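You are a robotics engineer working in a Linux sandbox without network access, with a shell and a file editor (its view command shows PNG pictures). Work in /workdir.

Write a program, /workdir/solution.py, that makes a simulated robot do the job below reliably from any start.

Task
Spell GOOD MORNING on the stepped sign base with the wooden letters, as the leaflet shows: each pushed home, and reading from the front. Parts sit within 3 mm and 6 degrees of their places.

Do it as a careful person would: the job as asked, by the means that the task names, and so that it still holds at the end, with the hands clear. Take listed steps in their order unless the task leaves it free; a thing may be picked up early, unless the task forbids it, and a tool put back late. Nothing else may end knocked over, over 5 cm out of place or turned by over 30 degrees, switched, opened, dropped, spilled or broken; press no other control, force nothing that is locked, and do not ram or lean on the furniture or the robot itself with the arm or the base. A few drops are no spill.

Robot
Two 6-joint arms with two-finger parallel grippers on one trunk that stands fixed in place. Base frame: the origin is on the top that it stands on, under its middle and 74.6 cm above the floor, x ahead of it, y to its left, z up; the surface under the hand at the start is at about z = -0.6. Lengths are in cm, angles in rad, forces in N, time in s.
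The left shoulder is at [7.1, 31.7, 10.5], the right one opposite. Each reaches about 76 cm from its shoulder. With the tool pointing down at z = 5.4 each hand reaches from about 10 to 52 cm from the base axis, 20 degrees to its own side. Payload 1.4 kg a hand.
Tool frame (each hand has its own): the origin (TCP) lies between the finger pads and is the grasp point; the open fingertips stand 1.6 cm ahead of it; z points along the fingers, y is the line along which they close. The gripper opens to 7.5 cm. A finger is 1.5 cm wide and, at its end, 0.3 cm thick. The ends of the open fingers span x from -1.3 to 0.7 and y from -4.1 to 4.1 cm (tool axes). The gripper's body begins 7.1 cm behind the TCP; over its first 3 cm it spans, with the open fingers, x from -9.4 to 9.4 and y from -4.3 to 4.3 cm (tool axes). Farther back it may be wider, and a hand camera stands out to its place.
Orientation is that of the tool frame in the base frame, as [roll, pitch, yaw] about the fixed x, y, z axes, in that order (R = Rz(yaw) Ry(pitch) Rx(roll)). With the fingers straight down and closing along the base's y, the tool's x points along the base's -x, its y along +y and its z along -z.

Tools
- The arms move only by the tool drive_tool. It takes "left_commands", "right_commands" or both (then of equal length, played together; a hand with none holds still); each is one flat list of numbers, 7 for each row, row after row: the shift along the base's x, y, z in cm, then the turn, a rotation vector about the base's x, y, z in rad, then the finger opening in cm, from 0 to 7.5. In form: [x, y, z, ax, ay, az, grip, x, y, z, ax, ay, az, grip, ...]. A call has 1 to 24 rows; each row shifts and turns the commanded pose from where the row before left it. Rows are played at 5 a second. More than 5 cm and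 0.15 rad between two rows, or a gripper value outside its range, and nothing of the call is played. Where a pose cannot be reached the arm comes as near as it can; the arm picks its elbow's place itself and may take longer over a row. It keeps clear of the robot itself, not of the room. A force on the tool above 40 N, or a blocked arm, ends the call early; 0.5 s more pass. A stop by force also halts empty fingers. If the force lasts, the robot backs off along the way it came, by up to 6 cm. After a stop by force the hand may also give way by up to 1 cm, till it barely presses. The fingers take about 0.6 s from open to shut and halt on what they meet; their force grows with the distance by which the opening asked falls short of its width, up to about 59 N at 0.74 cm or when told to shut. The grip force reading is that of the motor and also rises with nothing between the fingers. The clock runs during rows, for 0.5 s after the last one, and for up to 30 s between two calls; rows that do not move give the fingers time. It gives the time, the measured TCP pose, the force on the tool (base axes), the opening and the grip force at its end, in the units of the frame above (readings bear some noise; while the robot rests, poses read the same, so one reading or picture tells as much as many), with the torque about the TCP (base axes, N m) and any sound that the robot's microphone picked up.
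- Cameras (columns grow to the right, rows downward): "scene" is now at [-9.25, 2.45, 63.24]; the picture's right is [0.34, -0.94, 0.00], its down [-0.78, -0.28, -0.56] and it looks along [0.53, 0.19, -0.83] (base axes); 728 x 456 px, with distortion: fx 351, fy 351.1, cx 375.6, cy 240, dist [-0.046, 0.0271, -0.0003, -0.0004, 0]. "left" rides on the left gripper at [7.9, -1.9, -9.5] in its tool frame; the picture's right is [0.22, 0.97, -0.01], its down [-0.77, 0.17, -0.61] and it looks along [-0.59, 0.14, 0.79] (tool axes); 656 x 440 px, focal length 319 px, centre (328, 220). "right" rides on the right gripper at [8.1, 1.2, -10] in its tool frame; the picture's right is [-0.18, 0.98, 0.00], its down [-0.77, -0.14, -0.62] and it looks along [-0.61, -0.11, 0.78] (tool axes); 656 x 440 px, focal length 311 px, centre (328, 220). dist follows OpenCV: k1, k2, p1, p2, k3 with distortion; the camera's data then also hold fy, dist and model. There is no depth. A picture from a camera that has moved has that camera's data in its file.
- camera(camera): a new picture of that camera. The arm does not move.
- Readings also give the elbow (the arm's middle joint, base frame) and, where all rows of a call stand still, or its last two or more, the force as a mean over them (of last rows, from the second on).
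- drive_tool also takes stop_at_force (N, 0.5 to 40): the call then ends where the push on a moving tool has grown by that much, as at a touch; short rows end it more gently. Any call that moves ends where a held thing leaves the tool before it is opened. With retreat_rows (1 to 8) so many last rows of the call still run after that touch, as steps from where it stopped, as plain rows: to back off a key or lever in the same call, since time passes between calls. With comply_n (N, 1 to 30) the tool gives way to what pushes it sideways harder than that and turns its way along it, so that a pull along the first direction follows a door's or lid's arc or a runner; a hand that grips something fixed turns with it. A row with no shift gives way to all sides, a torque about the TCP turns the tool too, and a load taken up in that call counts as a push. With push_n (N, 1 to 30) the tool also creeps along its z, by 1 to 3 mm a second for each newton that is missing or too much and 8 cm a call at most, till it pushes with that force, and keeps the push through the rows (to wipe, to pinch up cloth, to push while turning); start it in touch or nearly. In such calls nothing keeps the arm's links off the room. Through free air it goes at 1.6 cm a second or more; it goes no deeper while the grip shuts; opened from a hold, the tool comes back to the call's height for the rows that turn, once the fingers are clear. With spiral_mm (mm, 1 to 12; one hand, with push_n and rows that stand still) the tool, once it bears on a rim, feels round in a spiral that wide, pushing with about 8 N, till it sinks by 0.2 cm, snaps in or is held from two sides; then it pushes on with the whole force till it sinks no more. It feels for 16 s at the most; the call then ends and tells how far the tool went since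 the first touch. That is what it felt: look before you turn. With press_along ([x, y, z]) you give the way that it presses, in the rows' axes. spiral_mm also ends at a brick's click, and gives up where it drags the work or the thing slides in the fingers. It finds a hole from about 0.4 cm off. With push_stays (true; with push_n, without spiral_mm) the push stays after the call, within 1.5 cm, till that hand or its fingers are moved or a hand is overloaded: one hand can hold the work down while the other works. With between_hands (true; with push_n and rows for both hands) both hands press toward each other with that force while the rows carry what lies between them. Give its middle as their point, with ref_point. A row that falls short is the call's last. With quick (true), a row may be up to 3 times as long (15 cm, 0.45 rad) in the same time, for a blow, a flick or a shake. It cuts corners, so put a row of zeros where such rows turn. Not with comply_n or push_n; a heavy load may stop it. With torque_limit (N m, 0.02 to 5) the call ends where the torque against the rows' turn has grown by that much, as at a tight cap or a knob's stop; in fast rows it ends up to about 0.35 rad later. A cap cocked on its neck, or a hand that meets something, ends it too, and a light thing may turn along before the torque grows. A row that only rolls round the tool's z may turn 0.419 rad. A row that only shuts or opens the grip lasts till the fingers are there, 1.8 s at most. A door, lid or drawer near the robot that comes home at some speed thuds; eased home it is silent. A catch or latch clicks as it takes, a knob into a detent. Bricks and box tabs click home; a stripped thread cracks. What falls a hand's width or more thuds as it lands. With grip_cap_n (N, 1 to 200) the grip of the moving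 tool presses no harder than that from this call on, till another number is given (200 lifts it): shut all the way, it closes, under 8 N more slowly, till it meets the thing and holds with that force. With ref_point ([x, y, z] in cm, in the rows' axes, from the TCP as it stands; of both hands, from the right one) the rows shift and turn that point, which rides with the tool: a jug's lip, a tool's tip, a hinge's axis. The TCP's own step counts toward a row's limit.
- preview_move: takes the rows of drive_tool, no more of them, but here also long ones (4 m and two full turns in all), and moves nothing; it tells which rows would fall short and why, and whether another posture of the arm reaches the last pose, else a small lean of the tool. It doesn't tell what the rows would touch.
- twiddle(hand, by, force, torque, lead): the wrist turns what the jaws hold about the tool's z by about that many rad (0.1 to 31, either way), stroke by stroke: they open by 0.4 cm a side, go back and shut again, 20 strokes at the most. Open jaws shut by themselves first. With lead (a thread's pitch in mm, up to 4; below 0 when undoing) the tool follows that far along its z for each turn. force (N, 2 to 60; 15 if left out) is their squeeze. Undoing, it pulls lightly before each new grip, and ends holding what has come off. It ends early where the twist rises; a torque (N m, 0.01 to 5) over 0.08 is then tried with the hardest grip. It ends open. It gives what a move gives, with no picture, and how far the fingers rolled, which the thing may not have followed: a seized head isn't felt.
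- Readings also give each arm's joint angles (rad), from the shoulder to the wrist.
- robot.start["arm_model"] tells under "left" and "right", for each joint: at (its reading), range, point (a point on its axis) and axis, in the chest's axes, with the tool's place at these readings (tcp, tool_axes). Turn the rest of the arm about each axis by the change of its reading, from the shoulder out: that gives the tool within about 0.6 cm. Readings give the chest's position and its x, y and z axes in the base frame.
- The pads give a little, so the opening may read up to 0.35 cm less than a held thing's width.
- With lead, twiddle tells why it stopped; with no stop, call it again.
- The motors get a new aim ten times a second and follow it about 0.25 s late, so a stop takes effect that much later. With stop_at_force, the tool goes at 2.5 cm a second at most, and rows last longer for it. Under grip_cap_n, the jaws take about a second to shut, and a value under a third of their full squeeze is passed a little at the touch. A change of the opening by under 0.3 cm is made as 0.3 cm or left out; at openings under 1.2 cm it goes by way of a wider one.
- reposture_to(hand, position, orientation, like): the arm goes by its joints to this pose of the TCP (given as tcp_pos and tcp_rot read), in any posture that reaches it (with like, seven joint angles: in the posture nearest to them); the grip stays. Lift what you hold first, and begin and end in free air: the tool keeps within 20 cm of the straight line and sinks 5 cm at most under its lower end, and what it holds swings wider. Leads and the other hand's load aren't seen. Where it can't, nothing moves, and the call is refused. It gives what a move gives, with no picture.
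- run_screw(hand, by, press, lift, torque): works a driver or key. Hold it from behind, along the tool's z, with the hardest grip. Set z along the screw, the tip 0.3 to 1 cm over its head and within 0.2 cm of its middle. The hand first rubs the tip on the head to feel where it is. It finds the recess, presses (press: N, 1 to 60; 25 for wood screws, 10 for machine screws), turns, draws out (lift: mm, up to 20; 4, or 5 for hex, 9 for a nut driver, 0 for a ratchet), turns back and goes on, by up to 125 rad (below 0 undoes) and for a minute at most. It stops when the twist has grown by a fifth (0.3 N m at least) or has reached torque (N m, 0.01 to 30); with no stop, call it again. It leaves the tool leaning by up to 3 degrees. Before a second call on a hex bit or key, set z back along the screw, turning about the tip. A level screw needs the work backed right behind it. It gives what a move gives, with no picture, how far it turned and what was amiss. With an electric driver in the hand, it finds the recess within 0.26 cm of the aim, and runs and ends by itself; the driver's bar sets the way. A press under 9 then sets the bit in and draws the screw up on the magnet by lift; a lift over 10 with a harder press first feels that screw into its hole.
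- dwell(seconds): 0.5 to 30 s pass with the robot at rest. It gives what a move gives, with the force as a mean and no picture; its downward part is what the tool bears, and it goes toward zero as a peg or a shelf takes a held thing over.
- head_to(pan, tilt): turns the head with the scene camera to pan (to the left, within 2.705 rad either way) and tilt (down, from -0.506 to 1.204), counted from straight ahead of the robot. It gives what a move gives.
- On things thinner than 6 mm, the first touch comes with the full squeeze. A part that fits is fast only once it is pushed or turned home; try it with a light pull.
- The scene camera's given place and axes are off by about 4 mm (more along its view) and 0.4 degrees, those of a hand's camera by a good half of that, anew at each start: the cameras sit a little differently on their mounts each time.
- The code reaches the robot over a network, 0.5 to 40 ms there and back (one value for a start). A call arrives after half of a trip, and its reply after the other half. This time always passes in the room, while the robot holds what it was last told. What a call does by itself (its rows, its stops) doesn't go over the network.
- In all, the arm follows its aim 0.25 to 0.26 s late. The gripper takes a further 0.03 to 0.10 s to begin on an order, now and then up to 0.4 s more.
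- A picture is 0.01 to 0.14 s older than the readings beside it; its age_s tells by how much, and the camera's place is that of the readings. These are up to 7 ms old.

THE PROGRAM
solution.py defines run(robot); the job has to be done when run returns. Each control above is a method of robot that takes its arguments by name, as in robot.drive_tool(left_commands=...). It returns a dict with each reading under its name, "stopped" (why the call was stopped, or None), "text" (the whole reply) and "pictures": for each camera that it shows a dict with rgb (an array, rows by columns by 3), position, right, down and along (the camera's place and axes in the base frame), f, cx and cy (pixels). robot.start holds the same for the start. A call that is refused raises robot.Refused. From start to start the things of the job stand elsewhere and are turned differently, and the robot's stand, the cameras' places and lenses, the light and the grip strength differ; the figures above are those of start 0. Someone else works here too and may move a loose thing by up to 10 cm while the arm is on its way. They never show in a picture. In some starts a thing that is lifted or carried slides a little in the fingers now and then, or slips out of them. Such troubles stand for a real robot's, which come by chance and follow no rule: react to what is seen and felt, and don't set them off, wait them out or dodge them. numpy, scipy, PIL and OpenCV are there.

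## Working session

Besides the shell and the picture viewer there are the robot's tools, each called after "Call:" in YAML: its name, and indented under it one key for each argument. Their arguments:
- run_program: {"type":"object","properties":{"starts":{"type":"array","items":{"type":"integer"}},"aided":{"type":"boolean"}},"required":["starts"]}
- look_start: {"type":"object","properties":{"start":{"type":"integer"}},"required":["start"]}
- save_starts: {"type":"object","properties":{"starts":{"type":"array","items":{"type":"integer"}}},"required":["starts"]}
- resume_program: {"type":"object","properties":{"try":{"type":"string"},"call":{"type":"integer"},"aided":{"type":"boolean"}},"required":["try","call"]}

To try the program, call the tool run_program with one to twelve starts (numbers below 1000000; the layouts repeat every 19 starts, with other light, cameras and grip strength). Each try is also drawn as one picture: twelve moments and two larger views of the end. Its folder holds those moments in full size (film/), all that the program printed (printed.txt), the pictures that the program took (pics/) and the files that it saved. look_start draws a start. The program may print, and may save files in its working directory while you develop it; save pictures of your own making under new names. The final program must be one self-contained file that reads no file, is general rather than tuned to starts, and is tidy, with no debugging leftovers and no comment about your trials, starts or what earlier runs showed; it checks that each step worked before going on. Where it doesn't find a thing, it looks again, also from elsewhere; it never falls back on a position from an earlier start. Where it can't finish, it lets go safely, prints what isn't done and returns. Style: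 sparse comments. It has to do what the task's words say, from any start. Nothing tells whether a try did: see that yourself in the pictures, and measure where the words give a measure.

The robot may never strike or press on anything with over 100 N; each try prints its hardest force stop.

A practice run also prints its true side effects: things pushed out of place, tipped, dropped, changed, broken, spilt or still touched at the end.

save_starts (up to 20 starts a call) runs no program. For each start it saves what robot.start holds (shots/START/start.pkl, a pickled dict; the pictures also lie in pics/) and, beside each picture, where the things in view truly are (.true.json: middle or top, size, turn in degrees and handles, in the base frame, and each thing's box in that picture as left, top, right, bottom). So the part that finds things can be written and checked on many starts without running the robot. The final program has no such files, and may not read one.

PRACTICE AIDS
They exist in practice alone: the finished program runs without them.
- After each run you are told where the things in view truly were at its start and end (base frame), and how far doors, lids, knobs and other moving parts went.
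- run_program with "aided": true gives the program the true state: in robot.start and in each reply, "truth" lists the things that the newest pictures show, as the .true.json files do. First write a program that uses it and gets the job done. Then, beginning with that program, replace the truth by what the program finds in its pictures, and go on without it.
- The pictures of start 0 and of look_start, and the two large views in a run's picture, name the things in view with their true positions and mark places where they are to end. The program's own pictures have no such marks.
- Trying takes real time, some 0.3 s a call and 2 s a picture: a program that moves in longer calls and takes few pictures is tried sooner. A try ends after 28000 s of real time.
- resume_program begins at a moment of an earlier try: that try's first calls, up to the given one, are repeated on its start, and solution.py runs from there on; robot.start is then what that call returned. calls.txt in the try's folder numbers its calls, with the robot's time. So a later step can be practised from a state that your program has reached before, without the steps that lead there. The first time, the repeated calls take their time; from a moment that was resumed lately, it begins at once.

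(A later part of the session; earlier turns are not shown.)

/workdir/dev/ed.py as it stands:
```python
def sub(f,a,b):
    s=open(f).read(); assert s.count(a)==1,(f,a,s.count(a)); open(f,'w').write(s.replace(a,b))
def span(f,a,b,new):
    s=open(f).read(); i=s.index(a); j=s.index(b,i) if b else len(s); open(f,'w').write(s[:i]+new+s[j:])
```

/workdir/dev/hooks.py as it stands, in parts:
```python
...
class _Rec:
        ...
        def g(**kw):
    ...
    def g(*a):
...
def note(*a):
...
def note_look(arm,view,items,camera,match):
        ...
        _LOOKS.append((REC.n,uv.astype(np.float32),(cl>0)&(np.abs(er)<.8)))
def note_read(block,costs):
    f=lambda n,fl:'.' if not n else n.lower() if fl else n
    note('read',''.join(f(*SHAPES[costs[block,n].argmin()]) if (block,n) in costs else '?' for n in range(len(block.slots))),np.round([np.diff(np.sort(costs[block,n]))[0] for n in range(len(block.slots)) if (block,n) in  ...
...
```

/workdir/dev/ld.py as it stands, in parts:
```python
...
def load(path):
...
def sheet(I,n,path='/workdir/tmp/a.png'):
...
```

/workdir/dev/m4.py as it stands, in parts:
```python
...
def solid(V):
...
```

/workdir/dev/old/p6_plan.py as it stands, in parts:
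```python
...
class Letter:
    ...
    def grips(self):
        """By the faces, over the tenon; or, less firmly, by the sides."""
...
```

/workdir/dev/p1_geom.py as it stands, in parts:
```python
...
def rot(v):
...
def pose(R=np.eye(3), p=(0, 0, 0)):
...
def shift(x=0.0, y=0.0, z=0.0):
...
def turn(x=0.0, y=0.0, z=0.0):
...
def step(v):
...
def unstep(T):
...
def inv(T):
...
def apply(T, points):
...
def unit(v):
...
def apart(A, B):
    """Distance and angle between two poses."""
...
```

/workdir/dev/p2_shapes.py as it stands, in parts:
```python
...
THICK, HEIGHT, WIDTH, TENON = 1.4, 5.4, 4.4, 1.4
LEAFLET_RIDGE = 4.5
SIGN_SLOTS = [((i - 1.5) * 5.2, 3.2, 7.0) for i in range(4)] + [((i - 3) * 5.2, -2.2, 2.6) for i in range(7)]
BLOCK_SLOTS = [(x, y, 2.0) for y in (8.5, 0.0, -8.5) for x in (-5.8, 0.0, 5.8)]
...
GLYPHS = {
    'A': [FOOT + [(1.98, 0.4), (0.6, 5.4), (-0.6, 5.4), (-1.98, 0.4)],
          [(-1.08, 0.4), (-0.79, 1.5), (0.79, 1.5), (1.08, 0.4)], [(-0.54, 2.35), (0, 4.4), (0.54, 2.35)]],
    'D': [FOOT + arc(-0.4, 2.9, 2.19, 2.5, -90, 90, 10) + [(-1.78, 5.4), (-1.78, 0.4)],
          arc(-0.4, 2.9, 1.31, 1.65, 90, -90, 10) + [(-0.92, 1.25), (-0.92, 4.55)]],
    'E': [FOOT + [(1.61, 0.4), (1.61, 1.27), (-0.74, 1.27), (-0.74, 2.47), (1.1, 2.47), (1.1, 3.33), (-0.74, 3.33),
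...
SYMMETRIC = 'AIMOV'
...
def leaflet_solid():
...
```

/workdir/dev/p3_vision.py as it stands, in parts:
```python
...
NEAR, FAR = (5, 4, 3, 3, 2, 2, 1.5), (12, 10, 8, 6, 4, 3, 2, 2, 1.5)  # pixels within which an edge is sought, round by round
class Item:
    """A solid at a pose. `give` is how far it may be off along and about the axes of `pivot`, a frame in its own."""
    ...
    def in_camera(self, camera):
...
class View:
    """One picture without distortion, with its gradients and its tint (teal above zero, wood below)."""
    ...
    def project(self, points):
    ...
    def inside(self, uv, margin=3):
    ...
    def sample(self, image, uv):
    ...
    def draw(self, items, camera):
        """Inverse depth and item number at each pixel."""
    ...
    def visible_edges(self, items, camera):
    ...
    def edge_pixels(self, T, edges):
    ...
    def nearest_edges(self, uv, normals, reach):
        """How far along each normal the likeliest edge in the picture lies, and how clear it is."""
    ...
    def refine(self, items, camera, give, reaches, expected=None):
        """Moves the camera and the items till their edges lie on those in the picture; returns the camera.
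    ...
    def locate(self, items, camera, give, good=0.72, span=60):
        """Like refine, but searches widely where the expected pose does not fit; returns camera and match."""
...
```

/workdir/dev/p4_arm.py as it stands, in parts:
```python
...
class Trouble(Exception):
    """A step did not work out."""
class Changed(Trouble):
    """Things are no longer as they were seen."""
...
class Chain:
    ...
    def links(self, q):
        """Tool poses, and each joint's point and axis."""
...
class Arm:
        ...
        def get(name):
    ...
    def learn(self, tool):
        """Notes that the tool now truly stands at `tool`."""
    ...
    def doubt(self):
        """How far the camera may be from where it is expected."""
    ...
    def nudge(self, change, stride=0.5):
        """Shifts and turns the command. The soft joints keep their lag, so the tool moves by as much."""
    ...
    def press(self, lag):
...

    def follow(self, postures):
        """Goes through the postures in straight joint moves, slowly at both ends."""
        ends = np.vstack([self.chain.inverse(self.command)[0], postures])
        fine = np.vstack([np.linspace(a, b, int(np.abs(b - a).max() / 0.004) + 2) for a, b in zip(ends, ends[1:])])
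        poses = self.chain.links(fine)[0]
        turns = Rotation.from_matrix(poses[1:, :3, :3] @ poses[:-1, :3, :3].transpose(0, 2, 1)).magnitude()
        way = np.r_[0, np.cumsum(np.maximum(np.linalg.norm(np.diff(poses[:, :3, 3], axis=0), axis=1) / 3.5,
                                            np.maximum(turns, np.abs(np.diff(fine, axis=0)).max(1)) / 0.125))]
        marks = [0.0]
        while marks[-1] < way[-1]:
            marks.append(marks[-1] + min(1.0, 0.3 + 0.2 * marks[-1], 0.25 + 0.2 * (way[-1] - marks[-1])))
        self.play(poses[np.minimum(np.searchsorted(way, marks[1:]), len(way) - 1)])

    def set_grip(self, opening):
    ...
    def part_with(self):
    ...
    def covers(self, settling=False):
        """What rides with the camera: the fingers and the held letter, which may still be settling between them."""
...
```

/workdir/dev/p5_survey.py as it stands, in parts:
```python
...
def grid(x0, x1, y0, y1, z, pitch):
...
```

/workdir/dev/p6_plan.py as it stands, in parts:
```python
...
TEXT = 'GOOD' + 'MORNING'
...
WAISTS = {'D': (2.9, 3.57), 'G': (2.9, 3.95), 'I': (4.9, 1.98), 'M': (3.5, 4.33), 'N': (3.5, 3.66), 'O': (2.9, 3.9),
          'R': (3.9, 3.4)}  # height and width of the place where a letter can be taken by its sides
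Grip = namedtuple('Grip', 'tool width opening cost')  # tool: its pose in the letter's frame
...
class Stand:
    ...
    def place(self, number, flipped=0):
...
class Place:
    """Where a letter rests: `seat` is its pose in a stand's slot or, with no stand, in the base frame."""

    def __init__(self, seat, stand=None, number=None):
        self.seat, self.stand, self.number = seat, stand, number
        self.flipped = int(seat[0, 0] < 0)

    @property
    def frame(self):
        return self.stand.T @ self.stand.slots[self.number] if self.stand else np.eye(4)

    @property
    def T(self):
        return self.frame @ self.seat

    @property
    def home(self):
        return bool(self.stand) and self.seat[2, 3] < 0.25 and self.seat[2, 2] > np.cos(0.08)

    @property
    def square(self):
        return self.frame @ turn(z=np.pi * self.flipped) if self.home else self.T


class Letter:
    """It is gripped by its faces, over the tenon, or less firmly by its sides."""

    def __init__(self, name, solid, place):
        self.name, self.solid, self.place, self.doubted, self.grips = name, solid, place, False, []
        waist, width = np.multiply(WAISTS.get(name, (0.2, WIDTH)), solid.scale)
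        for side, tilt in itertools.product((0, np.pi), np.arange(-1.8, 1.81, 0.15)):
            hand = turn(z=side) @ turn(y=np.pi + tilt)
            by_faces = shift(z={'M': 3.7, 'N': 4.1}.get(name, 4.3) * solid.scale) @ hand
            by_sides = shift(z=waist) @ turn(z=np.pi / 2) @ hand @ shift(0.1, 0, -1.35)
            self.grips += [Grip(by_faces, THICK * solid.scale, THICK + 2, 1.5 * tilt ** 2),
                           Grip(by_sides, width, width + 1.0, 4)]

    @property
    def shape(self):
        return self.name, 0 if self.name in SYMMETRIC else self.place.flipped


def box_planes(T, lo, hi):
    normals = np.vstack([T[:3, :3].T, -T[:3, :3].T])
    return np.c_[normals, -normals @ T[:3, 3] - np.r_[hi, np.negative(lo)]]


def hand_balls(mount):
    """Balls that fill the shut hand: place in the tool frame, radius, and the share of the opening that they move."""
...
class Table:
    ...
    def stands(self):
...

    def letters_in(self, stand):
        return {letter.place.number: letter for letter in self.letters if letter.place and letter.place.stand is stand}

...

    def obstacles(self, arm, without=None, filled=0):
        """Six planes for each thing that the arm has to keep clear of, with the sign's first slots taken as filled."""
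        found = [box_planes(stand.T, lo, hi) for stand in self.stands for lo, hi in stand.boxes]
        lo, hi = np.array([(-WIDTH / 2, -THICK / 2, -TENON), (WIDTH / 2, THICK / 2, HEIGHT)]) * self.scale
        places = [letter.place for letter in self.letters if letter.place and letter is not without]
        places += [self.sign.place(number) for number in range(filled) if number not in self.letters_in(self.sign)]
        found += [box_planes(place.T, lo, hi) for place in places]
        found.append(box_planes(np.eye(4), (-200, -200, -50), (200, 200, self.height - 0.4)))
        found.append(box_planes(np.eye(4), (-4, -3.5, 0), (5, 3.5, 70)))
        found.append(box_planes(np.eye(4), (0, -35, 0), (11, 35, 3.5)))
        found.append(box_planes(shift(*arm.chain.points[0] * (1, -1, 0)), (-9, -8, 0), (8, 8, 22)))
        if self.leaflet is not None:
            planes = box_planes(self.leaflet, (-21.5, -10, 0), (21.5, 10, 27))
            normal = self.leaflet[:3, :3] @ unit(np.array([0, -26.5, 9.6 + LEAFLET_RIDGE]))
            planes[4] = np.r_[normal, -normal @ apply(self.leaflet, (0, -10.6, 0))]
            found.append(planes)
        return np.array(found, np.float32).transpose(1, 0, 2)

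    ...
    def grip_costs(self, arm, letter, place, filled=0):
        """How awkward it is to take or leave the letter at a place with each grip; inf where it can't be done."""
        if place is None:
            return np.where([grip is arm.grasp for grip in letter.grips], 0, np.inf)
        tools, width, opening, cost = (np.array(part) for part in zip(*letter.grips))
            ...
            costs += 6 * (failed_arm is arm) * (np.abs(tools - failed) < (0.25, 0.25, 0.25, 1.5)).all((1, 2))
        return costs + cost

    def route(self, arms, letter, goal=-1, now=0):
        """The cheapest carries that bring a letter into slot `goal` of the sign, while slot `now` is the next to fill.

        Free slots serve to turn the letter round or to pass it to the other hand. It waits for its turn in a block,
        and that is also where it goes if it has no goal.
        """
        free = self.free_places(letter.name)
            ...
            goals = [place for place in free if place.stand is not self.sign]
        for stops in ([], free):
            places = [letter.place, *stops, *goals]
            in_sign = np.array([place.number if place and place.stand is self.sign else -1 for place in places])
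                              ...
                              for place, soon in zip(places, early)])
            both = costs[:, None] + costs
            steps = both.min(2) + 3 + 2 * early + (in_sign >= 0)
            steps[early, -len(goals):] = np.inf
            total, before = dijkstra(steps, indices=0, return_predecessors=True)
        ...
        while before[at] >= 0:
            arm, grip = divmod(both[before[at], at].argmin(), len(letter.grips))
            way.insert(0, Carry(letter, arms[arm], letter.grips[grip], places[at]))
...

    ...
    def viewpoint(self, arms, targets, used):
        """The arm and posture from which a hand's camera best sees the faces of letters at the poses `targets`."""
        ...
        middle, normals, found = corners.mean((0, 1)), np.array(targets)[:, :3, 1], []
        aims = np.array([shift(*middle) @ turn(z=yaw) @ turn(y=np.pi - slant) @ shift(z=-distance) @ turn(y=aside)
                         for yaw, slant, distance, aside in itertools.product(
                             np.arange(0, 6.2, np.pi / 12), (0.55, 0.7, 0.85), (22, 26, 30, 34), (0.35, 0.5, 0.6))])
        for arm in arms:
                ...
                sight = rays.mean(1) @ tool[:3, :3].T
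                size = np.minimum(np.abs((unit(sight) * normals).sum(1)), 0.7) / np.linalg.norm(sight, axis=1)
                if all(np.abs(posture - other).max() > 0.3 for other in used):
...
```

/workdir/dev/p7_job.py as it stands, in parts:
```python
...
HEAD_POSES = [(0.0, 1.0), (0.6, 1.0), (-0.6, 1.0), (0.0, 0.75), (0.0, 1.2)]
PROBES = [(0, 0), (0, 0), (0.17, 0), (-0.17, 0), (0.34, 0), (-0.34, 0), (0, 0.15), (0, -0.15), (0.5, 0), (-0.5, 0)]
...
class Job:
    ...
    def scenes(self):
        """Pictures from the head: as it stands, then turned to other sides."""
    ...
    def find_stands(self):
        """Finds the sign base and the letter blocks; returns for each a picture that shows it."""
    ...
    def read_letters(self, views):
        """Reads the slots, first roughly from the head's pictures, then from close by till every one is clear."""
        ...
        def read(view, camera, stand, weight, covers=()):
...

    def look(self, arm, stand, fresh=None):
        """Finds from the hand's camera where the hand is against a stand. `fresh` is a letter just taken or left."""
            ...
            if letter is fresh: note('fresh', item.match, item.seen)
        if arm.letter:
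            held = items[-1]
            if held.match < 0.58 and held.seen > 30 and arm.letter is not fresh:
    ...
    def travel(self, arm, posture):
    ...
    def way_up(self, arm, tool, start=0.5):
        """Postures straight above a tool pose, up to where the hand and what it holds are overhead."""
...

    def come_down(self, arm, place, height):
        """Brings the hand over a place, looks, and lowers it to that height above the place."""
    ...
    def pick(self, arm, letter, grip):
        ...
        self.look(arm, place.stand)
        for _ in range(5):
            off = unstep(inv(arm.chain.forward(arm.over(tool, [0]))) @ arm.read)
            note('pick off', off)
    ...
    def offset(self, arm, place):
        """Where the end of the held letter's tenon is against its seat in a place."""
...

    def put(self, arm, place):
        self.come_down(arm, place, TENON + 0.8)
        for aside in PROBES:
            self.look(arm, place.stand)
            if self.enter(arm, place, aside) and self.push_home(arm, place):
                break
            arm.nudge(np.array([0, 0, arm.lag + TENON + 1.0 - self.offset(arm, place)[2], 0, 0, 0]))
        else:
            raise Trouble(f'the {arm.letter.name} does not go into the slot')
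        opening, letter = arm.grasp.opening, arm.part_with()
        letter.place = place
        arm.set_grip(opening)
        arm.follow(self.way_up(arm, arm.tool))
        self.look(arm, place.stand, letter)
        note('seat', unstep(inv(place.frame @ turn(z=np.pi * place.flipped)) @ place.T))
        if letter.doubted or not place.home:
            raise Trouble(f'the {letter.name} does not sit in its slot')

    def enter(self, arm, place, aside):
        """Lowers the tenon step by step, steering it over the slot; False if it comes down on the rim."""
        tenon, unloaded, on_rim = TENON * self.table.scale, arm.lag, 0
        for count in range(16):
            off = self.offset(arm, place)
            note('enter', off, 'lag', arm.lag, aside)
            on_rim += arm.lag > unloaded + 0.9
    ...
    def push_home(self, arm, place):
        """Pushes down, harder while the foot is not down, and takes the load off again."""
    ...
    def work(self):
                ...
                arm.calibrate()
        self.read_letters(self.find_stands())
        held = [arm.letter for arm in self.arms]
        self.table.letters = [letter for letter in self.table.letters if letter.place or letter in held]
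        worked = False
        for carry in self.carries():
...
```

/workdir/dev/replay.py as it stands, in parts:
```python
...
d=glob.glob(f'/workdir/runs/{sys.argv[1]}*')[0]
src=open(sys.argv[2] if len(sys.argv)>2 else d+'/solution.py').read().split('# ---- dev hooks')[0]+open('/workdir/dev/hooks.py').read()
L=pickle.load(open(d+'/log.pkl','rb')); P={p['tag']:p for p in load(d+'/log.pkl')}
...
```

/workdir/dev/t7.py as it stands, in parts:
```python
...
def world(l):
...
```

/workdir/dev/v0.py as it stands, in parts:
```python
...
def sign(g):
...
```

```bash
cd /workdir && cat > dev/c.py <<'E'
# prints the notes of the n-th carry of a run; 'enter' lines thinned
import sys,glob
t=open(glob.glob(f'/workdir/runs/{sys.argv[1]}*')[0]+'/notes.txt').read().split(' CARRY ')[1:]
for n in sys.argv[2:]:
    L=t[int(n)].split('\n')
    for i,l in enumerate(L):
        if 'path margin' in l or '] enter' in l and '] enter' in L[i+1]: continue
        print(' '.join(l.split())[:170])
E
python3 dev/c.py 014_start54 6;python3 dev/c.py 014_start56 3; python3 dev/c.py 014_start55 5 6 8
```

```text
O left w 1.4 axis [ 0.435 0. -0.9 ] from (2, 7) to (0, 5, 0)
[159] look l m 0.88 n 543 surprise [-0.026 0.12 0.021 -0.005 0.002 0.001]
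[161] look l m 0.85 n 649 surprise [ 0.028 -0.088 0.023 0.001 0.003 0.001]
[161] pick off [ 0.22 -0.066 0.1 0.003 0.005 0.003]
[162] closed 1.340
[163] look l m 0.85 n 543 surprise [ 0.049 0.025 -0.005 0. 0.001 -0.001] held 0.83 93 [ 0.082 0.011 0.056 -0.004 -0.002 -0.008]
[163] hold [ 0.1 0.011 0.021 -0.004 -0.004 -0.008]
[166] look l m 0.78 n 628 surprise [ 0.03 0.128 -0.122 -0.009 0.001 0.001] held 0.41 96 [-0. 0. 0. -0. -0. 0.]
[166] SLID? 0.413 0.790 [ 0.125 0.003 0.13 0. -0.014 0. ]
[168] look l m 0.72 n 371 surprise [ 0.094 -0.074 0.069 0. -0. -0.002] held 0.35 59 [ 0. 0. 0. 0. -0. -0.]
[168] SLID? 0.354 0.500 [ 0.34 -0.011 -0.103 0.001 0.001 -0.001]
[176] enter [ 0.011 0.067 1.316 -0.001 -0.001 -0. ] lag 1.190 (0, 0)
[178] look l m 0.72 n 406 surprise [-0.041 0.108 0.066 -0.002 -0. 0. ] held 0.50 75 [ 0. 0. 0. 0. 0. -0.]
[178] SLID? 0.502 0.503 [-0.23 0.013 0.225 -0. -0.013 -0. ]
[186] enter [ 0.068 0.001 1.291 0.004 -0.004 0.003] lag 1.190 (0, 0)
[188] look l m 0.72 n 365 surprise [-0.083 -0.109 -0.042 0.006 0. -0. ] held 0.77 68 [ 0. 0. 0. 0. -0. 0.]
[196] enter [ 0.311 0.062 1.395 0.002 -0.002 -0.006] lag 1.210 (0.17, 0)
[198] look l m 0.71 n 367 surprise [ 0.091 0.027 0.016 -0. 0.001 -0.002] held 0.74 69 [ 0. 0. 0. 0. -0. -0.]
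[206] enter [-0.163 -0.009 1.313 0.003 -0.001 0.003] lag 1.200 (-0.17, 0)
[208] look l m 0.72 n 369 surprise [ 0.014 0.002 -0.042 -0.003 0. 0.001] held 0.65 68 [ 0. 0. -0. -0. -0. 0.]
[215] enter [ 0.378 -0.049 1.364 0.012 -0.002 0.003] lag 1.170 (0.34, 0)
[217] look l m 0.73 n 398 surprise [ 0. 0.021 0.024 0.003 -0.002 0.002] held 0.65 70 [ 0. 0. 0. -0. -0. 0.]
[222] enter [-0.429 0.019 0.613 0.002 0.005 0.001] lag 0.033 (-0.34, 0)
[223] pushed [-0.092 0.103 -0.111 0.008 -0.009 0.002] [ 1.1 2.1 12.7]
[224] unloaded [-0.111 0.081 -0.061 0.008 -0.009 0.002]
[227] look l m 0.74 n 804 surprise [ 0.042 0.025 -0.037 0.001 0.001 -0.002]
[227] fresh 0.889 65
[227] seat [-0.005 0.007 0.081 -0.001 -0. 0.009]
[227]
D left w 1.3 axis [-0.149 0. -0.989] from (1, 6) to (0, 3, 0)
[96] look l m 0.88 n 201 surprise [-0.041 -0.288 -0.017 -0.004 0.003 0.002]
[98] look l m 0.85 n 314 surprise [ 0.024 0.005 -0.061 0.003 -0.002 0.003]
[98] pick off [-0.063 0.063 -0.435 0.006 -0.009 0.004]
[99] pick off [ 0.077 0.021 -0.054 0.001 -0.003 -0.001]
[100] closed 1.190
[101] look l m 0.86 n 256 surprise [-0.017 0.066 0.015 0.001 0.001 -0.003] held 0.74 75 [ 0.003 -0.003 0.012 0.004 0.001 -0.007]
[101] hold [-0.094 -0.003 0.043 0.004 -0.001 -0.007]
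[104] look l m 0.92 n 228 surprise [ 0.145 -0.106 -0.091 -0.008 -0.001 0.001] held 0.73 76 [0. 0. 0. 0. 0. 0.]
[106] look l m 0.88 n 202 surprise [ 0.061 -0.02 0.02 0. 0.001 -0. ] held 0.74 76 [ 0. 0. -0. -0. 0. 0.]
[121] enter [ 0.043 0.066 1.18 0. -0.001 0.004] lag 1.210 (0, 0)
[124] look l m 0.90 n 213 surprise [ 0.124 -0.045 -0.013 0.002 0.002 0. ] held 0.70 76 [ 0. 0. 0. -0. -0. -0.]
[132] enter [ 0.043 -0.005 0.522 0.001 -0.001 -0.002] lag 0.353 (0, 0)
[133] pushed [ 0.011 0.032 -0.138 0.006 -0.005 -0.001] [ 0.8 -1.8 8.4]
[134] unloaded [ 0.09 -0.051 -0.056 -0.002 -0.001 -0.002]
[137] look l m 0.84 n 525 surprise [-0.132 0.051 0.051 -0.004 -0.003 0.002]
[137] fresh 0.837 89
[137] seat [-0.005 0.051 0.01 -0. 0.001 -0.004]
[137]
M left w 1.4 axis [ 0.435 0. -0.9 ] from (1, 7) to (0, 4, 0)
[132] look l m 0.76 n 1021 surprise [ 0.054 -0.056 0.004 -0.007 -0.002 0. ]
[134] look l m 0.76 n 985 surprise [ 0.101 -0.089 -0.053 0.002 0.001 0.003]
[134] pick off [-0.1 0.149 -0.313 -0.002 -0.002 0.006]
[135] pick off [ 0.062 0.061 -0.024 0.001 -0.001 -0.002]
[136] closed 1.330
[137] look l m 0.78 n 827 surprise [ 0.016 0.026 0.008 -0. 0.001 -0.002] held 0.54 91 [ 0.029 -0.053 0.039 -0.005 0.005 0.001]
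[137] hold [ 0.125 -0.053 0.251 -0.005 0.006 0.001]
[140] look l m 0.71 n 476 surprise [ 0.042 0.147 -0.108 -0.001 -0. 0.001] held 0.53 124 [ 0. 0. -0. 0. -0. 0.]
[140] SLID? 0.533 0.575 [ 0.14 0.011 -0.138 -0. -0.002 0.001]
[142] look l m 0.59 n 187 surprise [ 0.036 -0.107 0.093 -0.002 -0.006 0.003] held 0.57 124 [ 0. 0. -0. 0. 0. -0.]
[142] TROUBLE a stand does not seem to be where it was
[146] scene [0.75]
[146] scene [0.73]
[146] scene [0.66]
[146] scale 0.977 height -0.350 [array([32.613, 15.231, -1.655]), array([ 26.638, -15.217, -1.657]), array([39.322, 47.602, -1.564])]
[146] choose G [5.475]
[146] choose I [6.192]
[146] choose M [4.426]
[146] choose N [5.178 6.442 5.057 8.274]
[146] choose O [5.015]
[146] choose R [9.652]
[146]
M left w 1.4 axis [ 0.435 0. -0.9 ] from None to (0, 4, 0)
[149] look l m 0.73 n 487 surprise [ 0.084 -0.008 -0.029 0. -0. -0.005] held 0.37 124 [ 0. 0. -0. 0. 0. -0.]
[149] SLID? 0.374 0.667 [ 0.317 0.02 0.033 0.001 -0.032 0.001]
[151] look l m 0.61 n 180 surprise [-0.056 -0.121 0.115 -0.002 -0.003 0.004] held 0.70 131 [ 0. 0. -0. 0. 0. -0.]
[158] enter [ 0.054 -0.007 1.396 0.003 0.002 0.003] lag 1.200 (0, 0)
[160] look l m 0.60 n 201 surprise [ 0.067 0.133 0.031 -0.004 0.001 0.002] held 0.67 131 [ 0. 0. -0. -0. 0. 0.]
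[160] TROUBLE a stand does not seem to be where it was
[164] scene [0.74]
[164] scene [0.73]
[164] scene [0.65]
[164] scale 0.977 height -0.350 [array([32.613, 15.231, -1.655]), array([ 26.638, -15.217, -1.657]), array([39.322, 47.602, -1.564])]
[164] choose G [5.475]
[164] choose I [6.188]
[164] choose M [4.42]
[164] choose N [5.178 6.441 5.057 8.268]
[164] choose O [5.02]
[164] choose R [9.652]
[164]
M left w 1.4 axis [ 0.435 0. -0.9 ] from None to (0, 4, 0)
[176] look l m 0.73 n 463 surprise [-0.006 0.033 0.014 -0. -0. -0.001] held 0.67 131 [ 0. 0. -0. -0. -0. 0.]
[178] look l m 0.68 n 160 surprise [-0.052 -0.162 0.094 -0.003 -0.003 0.002] held 0.69 131 [ 0. 0. -0. 0. -0. 0.]
[185] enter [-0.062 -0.036 1.382 0.005 -0.002 0.001] lag 1.200 (0, 0)
[187] look l m 0.61 n 177 surprise [-0.005 0.104 0.037 -0.003 0. 0.003] held 0.67 131 [ 0. 0. -0. 0. 0. 0.]
[194] enter [-0.038 0.077 1.353 0.013 0.002 -0. ] lag 1.124 (0, 0)
[196] look l m 0.62 n 136 surprise [ 0.078 0.048 -0.021 -0.001 -0.001 -0.001] held 0.68 131 [ 0. 0. -0. 0. -0. -0.]
[203] enter [0.189 0.002 1.347 0.005 0.002 0.003] lag 1.100 (0.17, 0)
[205] look l m 0.63 n 166 surprise [-0.045 -0.018 0.02 -0.001 0.001 0.001] held 0.65 131 [ 0. -0. -0. -0. 0. -0.]
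[210] enter [-0.297 0.126 0.504 0.004 -0. 0.004] lag -0.099 (-0.17, 0)
[211] pushed [-0.197 0.191 -0.031 0.008 -0.001 0.01 ] [ 1.2 2.5 13.4]
[212] unloaded [-0.182 0.123 0.007 0.006 -0.001 0.009]
[215] look l m 0.62 n 947 surprise [ 0.07 0.046 0.018 0.004 -0. -0.003]
[215] fresh 0.735 139
[215] seat [-0.006 -0.009 0.119 -0.001 0. 0.002]
[215]
```

```bash
cd /workdir/dev && cat > t15.py <<'E'
from sol import *
import sys
I=[]
for r in sys.argv[1:]:
    P=[p for p in load(glob.glob(f'/workdir/runs/{r}*')[0]+'/log.pkl') if p['cam']=='scene']
    v=View(P[-1]); I+=[v.rgb[:,:,::-1],cv2.cvtColor((v.teal*255).astype(np.uint8),8)]
sheet(I,2)
E
python3 t15.py 014_start52 014_start55 014_start60
```

```text
(no output)
```

View /workdir/tmp/a.png

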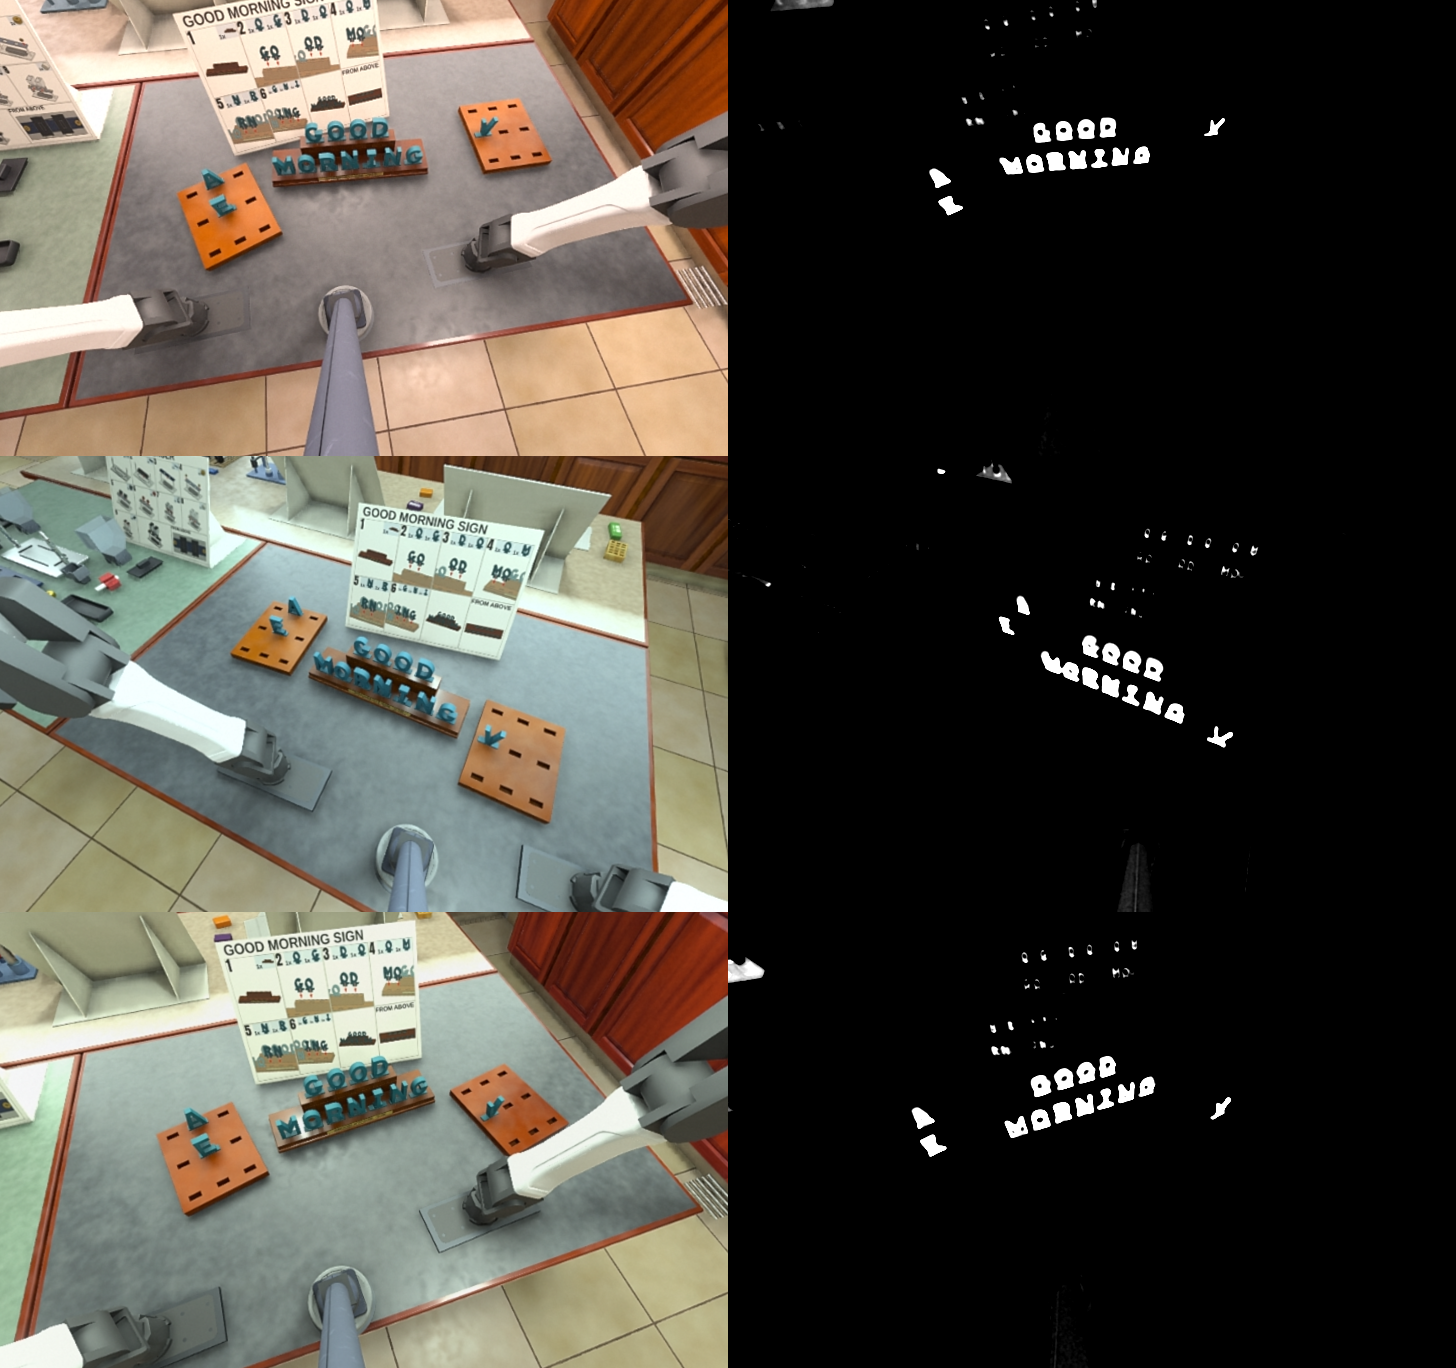

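```bash
cd /workdir/dev && rm -rf old && mkdir old && cp p*.py old/ && python3 - <<'E'
from ed import *
# ---- survey
sub('p5_survey.py','''    return costs



def find_held''','''    return costs


def find_held''')
open('p5_survey.py','a').write('''
def unexplained(view, camera, items, table):
    """What the items hide, and the spots on the table where something teal lies beside them, the largest first."""
    hidden = cv2.dilate(np.uint8(view.draw(items, camera)[1] >= 0), np.ones((5, 5))) > 0
    teal = cv2.morphologyEx(np.uint8((view.teal > 0.5) & ~hidden), cv2.MORPH_OPEN, np.ones((3, 3)))
    stats, centres = (part[1:] for part in cv2.connectedComponentsWithStats(teal)[2:])
    rays = view.rays(centres) @ camera[:3, :3].T
    depths = (table + 2 - camera[2, 3]) / np.minimum(rays[:, 2], -0.01)
    spots, areas = camera[:3, 3] + rays * depths[:, None], stats[:, cv2.CC_STAT_AREA] * (depths / view.f) ** 2
    return hidden, [spots[i] for i in np.argsort(-areas)
                    if areas[i] > 1.5 and (np.abs(spots[i, :2] - (30, 0)) < (35, 80)).all()]


def letter_body(name):
    """Points that fill a letter."""
    rings = [np.float32(ring) for ring in GLYPHS[name]]
    return np.array([(x, y * (THICK if z > 0 else 0.9), z) for x, z, _ in grid(-2.2, 2.2, -TENON, HEIGHT, 0, 0.15)
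                     if z < 0 and abs(x) < 1.1 or sum(cv2.pointPolygonTest(r, (x, z), False) > 0 for r in rings) == 1
                     for y in np.linspace(-0.45, 0.45, 7)])


def find_loose(view, camera, letter, spot, hidden, others):
    """The pose of a letter that lies or leans near a spot, and how well it explains the picture (up to 1)."""
    ray, middle = unit(spot - camera[:3, 3]), np.multiply(MIDDLE, letter.solid.scale)
    right = unit(np.cross(camera[:3, 1], ray))
    axes = np.array([right, np.cross(ray, right), ray])
    plane = (grid(-8, 8, -8, 8, 0, 0.2) @ axes + spot).reshape(81, 81, 3)
    uv = view.project(apply(inv(camera), plane))
    image = np.float32(view.sample((2 * view.teal - 1) * ~hidden, uv) * view.inside(uv))
    body = letter_body(letter.name) * letter.solid.scale - middle

    def likeliest(turns, count):
        found, chosen = [], []
        for R in turns:
            at, shadow = np.rint(body @ (axes[:2] @ R / 0.2).T).astype(int) + 22, np.zeros((45, 45), np.float32)
            shadow[at[:, 0], at[:, 1]] = 1
            _, score, _, (column, row) = cv2.minMaxLoc(cv2.matchTemplate(image, shadow, cv2.TM_CCORR))
            found.append((score, pose(R, plane[row + 22, column + 22] - R @ middle)))
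        for _, T in sorted(found, key=lambda f: -f[0]):
            if len(chosen) < count and all(apart(T, other)[1] > 0.25 for other in chosen):
                chosen.append(T)
        return chosen

    flat = [rot((0, 0, yaw)) @ rot((side * np.pi / 2, 0, 0)) for yaw in np.arange(0, 6.28, 0.08) for side in (1, -1)]
    fits = []
    for T in likeliest(flat, 6) + likeliest(Rotation.random(6000, 0).as_matrix(), 18):
        for reaches in (FAR[2:], NEAR):
            item = Item(letter.solid, T, (1, 1, 1, 0.12, 0.12, 0.12), shift(*middle))
            view.refine([item, *others], camera, np.zeros((6, 6)), reaches)
            T = item.T
        covered = view.sample(view.draw([item, *others], camera)[1] == 0, uv)
        overlap = (covered & (image > 0)).sum() / ((covered & (image < 0) | (image > 0)).sum() + 1)
        fits.append((T, (2 * item.match + overlap) / 3))
    return max(fits, key=lambda fit: fit[1] + 0.03 * (abs(fit[0][2, 1]) > 0.98))

''')
sub('p2_shapes.py','''LEAFLET_RIDGE = 4.5
''','''MIDDLE = (0, 0, 2.0)
LEAFLET_RIDGE = 4.5
''')
# ---- plan
span('p6_plan.py','class Letter:','    @property\n    def shape','''class Letter:
    """It is gripped by its faces, over the tenon, or less firmly by its sides or by the ends of its foot."""

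    def __init__(self, name, solid, place):
        self.name, self.solid, self.place, self.doubted, self.grips = name, solid, place, False, []
        widths = np.array([WAISTS.get(name, (0.2, WIDTH)), (0.2, WIDTH)]) * solid.scale
        for side, tilt in itertools.product((0, np.pi), np.arange(-2.7, 2.71, 0.15)):
            hand = turn(z=side) @ turn(y=np.pi + tilt)
            by_faces = shift(z={'M': 3.7, 'N': 4.1}.get(name, 4.3) * solid.scale) @ hand
            by_sides = [Grip(shift(z=z) @ turn(z=np.pi / 2) @ hand @ shift(0.1, 0, -1.35), width, width + 1.0, cost)
                        for (z, width), cost in zip(widths, (4, 6))]
            if abs(tilt) < 1.9:
                self.grips += [Grip(by_faces, THICK * solid.scale, THICK + 2, 1.5 * tilt ** 2), by_sides[0]]
            if abs(tilt) > 1.0:
                self.grips.append(by_sides[1])

''')
sub('p6_plan.py','''    def obstacles(self, arm, without=None, filled=0):
        """Six planes for each thing that the arm has to keep clear of, with the sign's first slots taken as filled."""
        found = [box_planes(stand.T, lo, hi) for stand in self.stands for lo, hi in stand.boxes]
''','''    def clear_places(self, arm, letter, lying=True):
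        """Places on the bare table where a letter can be laid down, or stood on its tenon."""
        spots, planes, chosen = grid(14, 46, -52, 52, self.height, 2), self.obstacles(arm, letter)[:, 1:], []
        room = (planes[..., :3] @ spots.T + planes[..., 3:]).max(0).min(0)
        for spot in spots[np.argsort(-room)[:(room > 5.5).sum()]]:
            if all(np.linalg.norm(spot - other) > 11 for other in chosen):
                chosen.append(spot)
        rests = [shift(z=THICK / 2 * self.scale) @ turn(x=side * np.pi / 2) @ inv(shift(*MIDDLE)) for side in (1, -1)]
        return [Place(shift(*spot) @ turn(z=yaw) @ rest) for spot in chosen for yaw in np.arange(8) * np.pi / 4
                for rest in (rests if lying else [shift(z=TENON)])]

    def settled(self, T, eye):
        """A loose letter's pose; one that lies flat is moved along the line of sight onto what bears it."""
        middle, up, level = apply(T, MIDDLE), T[:3, 1] * np.sign(T[2, 1]), 0
        for stand in self.stands:
            at = apply(inv(stand.T), middle)[:2]
            level = max([level] + [hi[2] for lo, hi in stand.boxes if (lo[:2] < at).all() and (at < hi[:2]).all()])
        rise = self.height + level + THICK / 2 * self.scale - middle[2]
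        if up[2] < np.cos(0.12) or abs(rise) > 1.5:
            return T
        middle += (middle - eye) * rise / (middle - eye)[2]
        return pose(rot(np.cross(up, (0, 0, 1))) @ T[:3, :3], middle) @ inv(shift(*MIDDLE))

    def obstacles(self, arm, without=None, filled=0):
        """Six planes for each thing that the arm has to keep clear of, with the sign's first slots taken as filled."""
        found = [box_planes(np.eye(4), (-200, -200, -50), (200, 200, self.height - 0.4))]
        found += [box_planes(stand.T, lo, hi) for stand in self.stands for lo, hi in stand.boxes]
''')
sub('p6_plan.py','''        found.append(box_planes(np.eye(4), (-200, -200, -50), (200, 200, self.height - 0.4)))
''','')
sub('p6_plan.py','''        for stops in ([], free):
''','''        held_by = [arm.grasp.width for arm in arms if arm.letter is letter]
        if held_by[0] > THICK + 0.3 if held_by else not letter.place.stand:
            free += self.clear_places(arms[0], letter)
        for stops in ([], free):
''')
sub('p6_plan.py','''            both = costs[:, None] + costs
            steps = both.min(2) + 3 + 2 * early + (in_sign >= 0)
''','''            steps = np.array([(row + costs).min(1) for row in costs]) + 3 + 2 * early + (in_sign >= 0)
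''')
sub('p6_plan.py','both[before[at], at].argmin()','(costs[before[at]] + costs[at]).argmin()')
sub('p6_plan.py','''        and that is also where it goes if it has no goal.
''','''        and that is also where it goes if it has no goal. One that has fallen may first be turned on the table.
''')
sub('p6_plan.py','''        aims = np.array([shift''','''        lying = abs(normals[0, 2]) > 0.5
        slants, face_on = ((0.1, 0.3, 0.5, 0.7), 1.0) if lying else ((0.55, 0.7, 0.85), 0.7)
        aims = np.array([shift''')
sub('p6_plan.py','np.pi / 12), (0.55, 0.7, 0.85), (22,','np.pi / 12), slants, (22,')
sub('p6_plan.py','.sum(1)), 0.7) / np.linalg','.sum(1)), face_on) / np.linalg')
sub('p6_plan.py','''    def letters_in(self, stand):''','''    def lacking(self):
        names = [letter.name for letter in self.letters]
        return [name for name in sorted(set(TEXT)) if names.count(name) < TEXT.count(name)]

    def letters_in(self, stand):''')
# ---- job
span('p7_job.py','    def look(self, arm, stand, fresh=None):','        if arm.letter:\n            held = items[-1]','''    def find_fallen(self, view):
        """Seeks the letters that are in no slot: where the head sees something, then where it can't see."""
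        table, used = self.table, []
        known = [Item(letter.solid, letter.place.T) for letter in table.letters if letter.place]
        spots = unexplained(view, view.camera, known + [Item(leaflet_solid(), table.leaflet)], table.height)[1][:3] * 2
        spots += [*apply(table.sign.T, [(-8, 9, 2), (8, 9, 2)]), *(apply(stand.T, (0, 0, 2)) for stand in table.stands)]
        for spot in spots:
            if not table.lacking():
                break
            try:
                arm, posture = table.viewpoint(self.arms, [shift(*spot + around) @ turn(x=np.pi / 2) @ shift(z=-2)
                                                           for around in grid(-2, 2, -2, 2, 0, 2)], used)
            except Trouble:
                continue
            used.append(posture)
            self.travel(arm, posture)
            close, camera = self.look(arm)
            known = [Item(letter.solid, letter.place.T) for letter in table.letters if letter.place] + arm.covers()
            hidden, seen = unexplained(close, camera, known, table.height)
            note('spot', spot, seen)
            for at in [at for at in seen if np.linalg.norm(at - spot) < 14][:2]:
                others = [item for item in known if item.rides or np.linalg.norm(item.T[:3, 3] - at) < 10]
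                others += [Item(stand.solid, stand.T) for stand in table.stands]
                letters = [Letter(name, table.solids[name], None) for name in table.lacking()]
                fits = [(letter, *find_loose(close, camera, letter, at, hidden, others)) for letter in letters]
                for letter, T, match in sorted(fits, key=lambda fit: -fit[2])[:1]:
                    note_loose(close, camera, letter, T, match, others)
                    if match > 0.62:
                        letter.place = Place(table.settled(T, camera[:3, 3]))
                        table.letters.append(letter)

    def look(self, arm, stand=None, fresh=None):
        """Finds from the hand's camera where the hand is against a stand or, with none, against what is near.

        `fresh` is a letter that has just been taken or left.
        """
        table, view, expected = self.table, arm.view(), arm.tool @ arm.mount
        near = stand or min(table.stands, key=lambda other: apart(other.T, expected @ shift(z=20))[0])
        letters = [letter for letter in table.letters if letter.place and letter.place.stand in (near, None)]
        items = [*(letter.item(letter is fresh) for letter in letters), Item(near.solid, near.T),
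                 *arm.covers(arm.letter is fresh)]
        camera, match = view.locate(items, expected, arm.doubt())
        note_look(arm, view, items, camera, match)
        surprise = apart(arm.tool, camera @ inv(arm.mount))[0] if arm.sights else 1.0
        suspect = surprise > 2.0 or match < (0.6 if surprise > 0.6 else 0.52)
        if not suspect:
            self.rechecked.discard(stand)
        elif not stand:
            return view, expected
        if match < 0.45 or suspect and stand not in self.rechecked:
            self.rechecked.add(stand)
            raise Changed('a stand does not seem to be where it was')
        arm.learn(camera @ inv(arm.mount))
        for letter, item in zip(letters, items):
            if item.match > 0.55 and item.seen > 40:
                letter.place.seat, letter.doubted = step(unstep(inv(letter.place.frame) @ item.T)), False
            elif item.match < (0.55 if letter is fresh else 0.3 * (item.seen > 80)):
                letter.doubted = True
                note('doubted', letter.name, item.match, item.seen)
            if letter is fresh or not letter.place.stand: note('fresh', item.match, item.seen, *[unstep(item.T)] * (not letter.place.stand))
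''')
sub('p6_plan.py','''        return self.name, 0 if self.name in SYMMETRIC else self.place.flipped
''','''        return self.name, 0 if self.name in SYMMETRIC else self.place.flipped

    def item(self, fresh):
        """The letter with the freedom that its place leaves it; a fresh one may stand too high."""
        if not self.place.stand:
            return Item(self.solid, self.place.T, (0.5, 0.15, 0.5, 0.03, 0.1, 0.03), shift(*MIDDLE))
        play = np.array([0.6, 0.6, 0, 0.03, 0.03, 0.4]) * self.place.stand.play
        return Item(self.solid, self.place.T, play + (0.02, 0.02, 0.2 if fresh else 0.02, 0.003, 0.003, 0.01))
''')
span('p7_job.py','    def come_down(self','        for _ in range(5):\n            off = unstep','''    def come_down(self, arm, place, *heights):
        """Brings the hand over a place and lowers it to these heights above it, with a look before each."""
        def way(height):
            return self.way_up(arm, place.square @ (inv(arm.hold) if arm.letter else arm.grasp.tool), height)[::-1]

        self.travel(arm, way(heights[0])[0])
        for height in heights:
            self.look(arm, place.stand)
            if any(letter.doubted and letter.place is place for letter in self.table.letters):
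                raise Trouble('a letter is not where it was seen')
            down = way(height)
            arm.follow([*down[:-1][arm.chain.links(down)[0][:-1, 2, 3] < arm.read[2, 3] + 1], down[-1]])

    def pick(self, arm, letter, grip):
        place, arm.grip, arm.grasp = letter.place, grip.opening, grip
        letter.doubted = not place.stand
        self.come_down(arm, place, *((0,) if place.stand else (3, 0)))
        self.look(arm, place.stand)
        tool = place.square @ grip.tool
''')
span('p7_job.py','    def put(self, arm, place):','    def enter(','''    def put(self, arm, place):
        self.come_down(arm, place, TENON + 0.8)
        if place.stand:
            self.insert(arm, place)
        else:
            arm.touch_down()
        opening, letter = arm.grasp.opening, arm.part_with()
        letter.place = place
        arm.set_grip(opening)
        arm.follow(self.way_up(arm, arm.tool))
        self.look(arm, place.stand, letter)
        note('seat', unstep(inv(place.frame @ turn(z=np.pi * place.flipped)) @ place.T))
        if place.stand and (letter.doubted or not place.home):
            raise Trouble(f'the {letter.name} does not sit in its slot')

    def insert(self, arm, place):
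        for aside in PROBES:
            self.look(arm, place.stand)
            if self.enter(arm, place, aside) and self.push_home(arm, place):
                return
            arm.nudge(np.array([0, 0, arm.lag + TENON + 1.0 - self.offset(arm, place)[2], 0, 0, 0]))
        raise Trouble(f'the {arm.letter.name} does not go into the slot')

''')
sub('p4_arm.py','''    def follow(self''','''    def touch_down(self):
        """Lowers the hand till something bears what it holds."""
        unloaded = self.lag
        for _ in range(14):
            self.nudge(np.array([0, 0, -0.35, 0, 0, 0]))
            if self.lag > unloaded + 0.8:
                return self.press(0.2)
        raise Trouble(f'the {self.side} hand does not feel the table')

    def follow(self''')
sub('p7_job.py','''        self.read_letters(self.find_stands())
        held = [arm.letter for arm in self.arms]
        self.table.letters = [letter for letter in self.table.letters if letter.place or letter in held]
''','''        views, held = self.find_stands(), [arm.letter for arm in self.arms]
        self.table.letters = [letter for letter in self.table.letters
                              if letter in held or letter.place and letter.place.stand]
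        self.read_letters(views)
        if self.table.lacking():
            self.robot.head_to(pan=HEAD_POSES[0][0], tilt=HEAD_POSES[0][1])
            self.find_fallen(next(self.scenes()))
''')
sub('hooks.py','''def note_read(''','''def note_loose(view,camera,letter,T,match,others):
    note('LOOSE',letter.name,match,'middle',apply(T,np.multiply(MIDDLE,letter.solid.scale)),'normal',T[:3,1],'up',T[:3,2])
    it=Item(letter.solid,T);e=view.visible_edges([it,*others],camera)[0]
    if len(e):
        _,uv,n=view.edge_pixels(it.in_camera(camera),e);er,cl=view.nearest_edges(uv,n,2);_LOOKS.append((REC.n,uv.astype(np.float32),(cl>0)&(np.abs(er)<.8)))
def note_read(''')
E
cat > t16.py <<'E'
# planner test for fallen letters
from t7 import *
rng=np.random.default_rng(int(sys.argv[1])); ok=0
for l in range(19):
    arms,tb=world(l); t0=time.time()
    now=int(rng.integers(11))
    for n in range(now): tb.letters[n]=Letter(TEXT[n],tb.solids[TEXT[n]],tb.sign.place(n))
    src=tb.blocks[rng.integers(2)].place(int(rng.integers(9))).T[:3,3]; dst=tb.sign.place(now).T[:3,3]
    for k in range(999):
        p=src+(dst-src)*rng.random()+rng.normal(0,4,3); L=Letter(TEXT[now],tb.solids[TEXT[now]],None)
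        R_=turn(z=rng.random()*6.28)@turn(x=rng.choice([-1,1])*np.pi/2)@inv(shift(*MIDDLE))
        onb=any((np.abs(apply(inv(b.T),p))[:2]<(8,10)).all() for b in tb.blocks)
        T=shift(p[0],p[1],tb.height+(.7+2*onb)*tb.scale)@R_
        pl=tb.obstacles(arms[0]); b=apply(T,letter_body(L.name)[::11]*tb.scale)
        room=(pl[:,1:,:3]@b[b[:,2]>T[2,3]+.4].T+pl[:,1:,3:]).max(0).min()
        if room>0: break
    L.place=Place(T); tb.letters.append(L)
    c,way=tb.route(arms,L,now,now); ok+=c<999
    print(l,L.name,now,apply(T,MIDDLE),'room %.1f cost %.0f t %.0f'%(room,c,time.time()-t0),[f"{a.side[0]} c{g.cost:.0f} {np.degrees(np.arccos(-g.tool[2,2])):.0f} {'SLR'[tb.stands.index(p.stand)]+str(p.number) if p.stand else np.round(p.T[:2,3])}" for _,a,g,p in way])
print(ok)
E
python3 t16.py 1
```

```text
0 O 5 [22.9  -7.6   0.13] room 3.3 cost 29 t 4 ['l c4 86 [20. 28.]', 'l c4 52 L3', 'l c0 0 S5']
1 O 2 [28.63 45.93  2.01] room 0.5 cost inf t 4 []
2 O 1 [40.68 45.1   0.1 ] room 3.0 cost 29 t 5 ['l c4 95 [22. 28.]', 'l c4 69 S3', 'l c0 9 S1']
3 O 5 [ 30.38 -25.32   0.12] room 1.0 cost 18 t 4 ['r c4 60 R8', 'r c0 9 S5']
4 O 5 [ 29.13 -17.19   0.13] room 0.9 cost 29 t 4 ['r c4 103 [ 24. -20.]', 'r c4 60 R8', 'r c0 9 S5']
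5 N 7 [25.68 26.46  2.09] room 1.1 cost 18 t 4 ['l c4 60 L3', 'l c0 0 S7']
6 O 1 [27.49 34.65  2.06] room 1.1 cost inf t 4 []
7 M 4 [ 30.   -14.83   2.1 ] room 1.1 cost inf t 5 []
8 D 3 [ 15.56 -18.75   0.1 ] room 1.1 cost 34 t 4 ['r c4 77 [ 13. -53.]', 'r c4 60 S6', 'l c0 0 L1', 'l c0 17 S3']
9 O 5 [36.36 -0.44  0.13] room 1.7 cost 30 t 4 ['l c4 60 [48.  2.]', 'r c4 60 R8', 'r c0 17 S5']
10 G 0 [35.59 -7.24  0.14] room 0.9 cost 39 t 5 ['l c4 52 L7', 'l c0 9 S0']
11 O 1 [ 43.85 -13.48   0.11] room 4.0 cost 30 t 4 ['r c4 95 [ 26. -26.]', 'r c4 69 S3', 'r c1 34 S1']
12 N 7 [ 32.2  -18.54   0.13] room 0.6 cost inf t 4 []
13 O 5 [ 42.44 -40.49   0.14] room 0.2 cost 51 t 5 ['r c4 86 [ 23. -37.]', 'r c4 52 R8', 'r c0 17 S5']
14 O 5 [ 31.39 -31.68   0.14] room 2.5 cost 29 t 4 ['r c4 86 [ 22. -34.]', 'r c4 52 L5', 'l c0 17 S5']
15 O 5 [25.1  39.99  0.13] room 2.5 cost 29 t 5 ['l c4 86 [22. 36.]', 'l c4 52 L5', 'l c0 0 S5']
16 I 8 [33.29 40.05  0.15] room 0.8 cost 30 t 4 ['l c6 60 [13. 49.]', 'l c4 69 S8']
17 M 4 [35.57 42.93  2.05] room 0.5 cost inf t 5 []
18 O 1 [21.3 40.6  0.1] room 3.6 cost 17 t 5 ['l c4 69 S3', 'l c0 9 S1']
14
```

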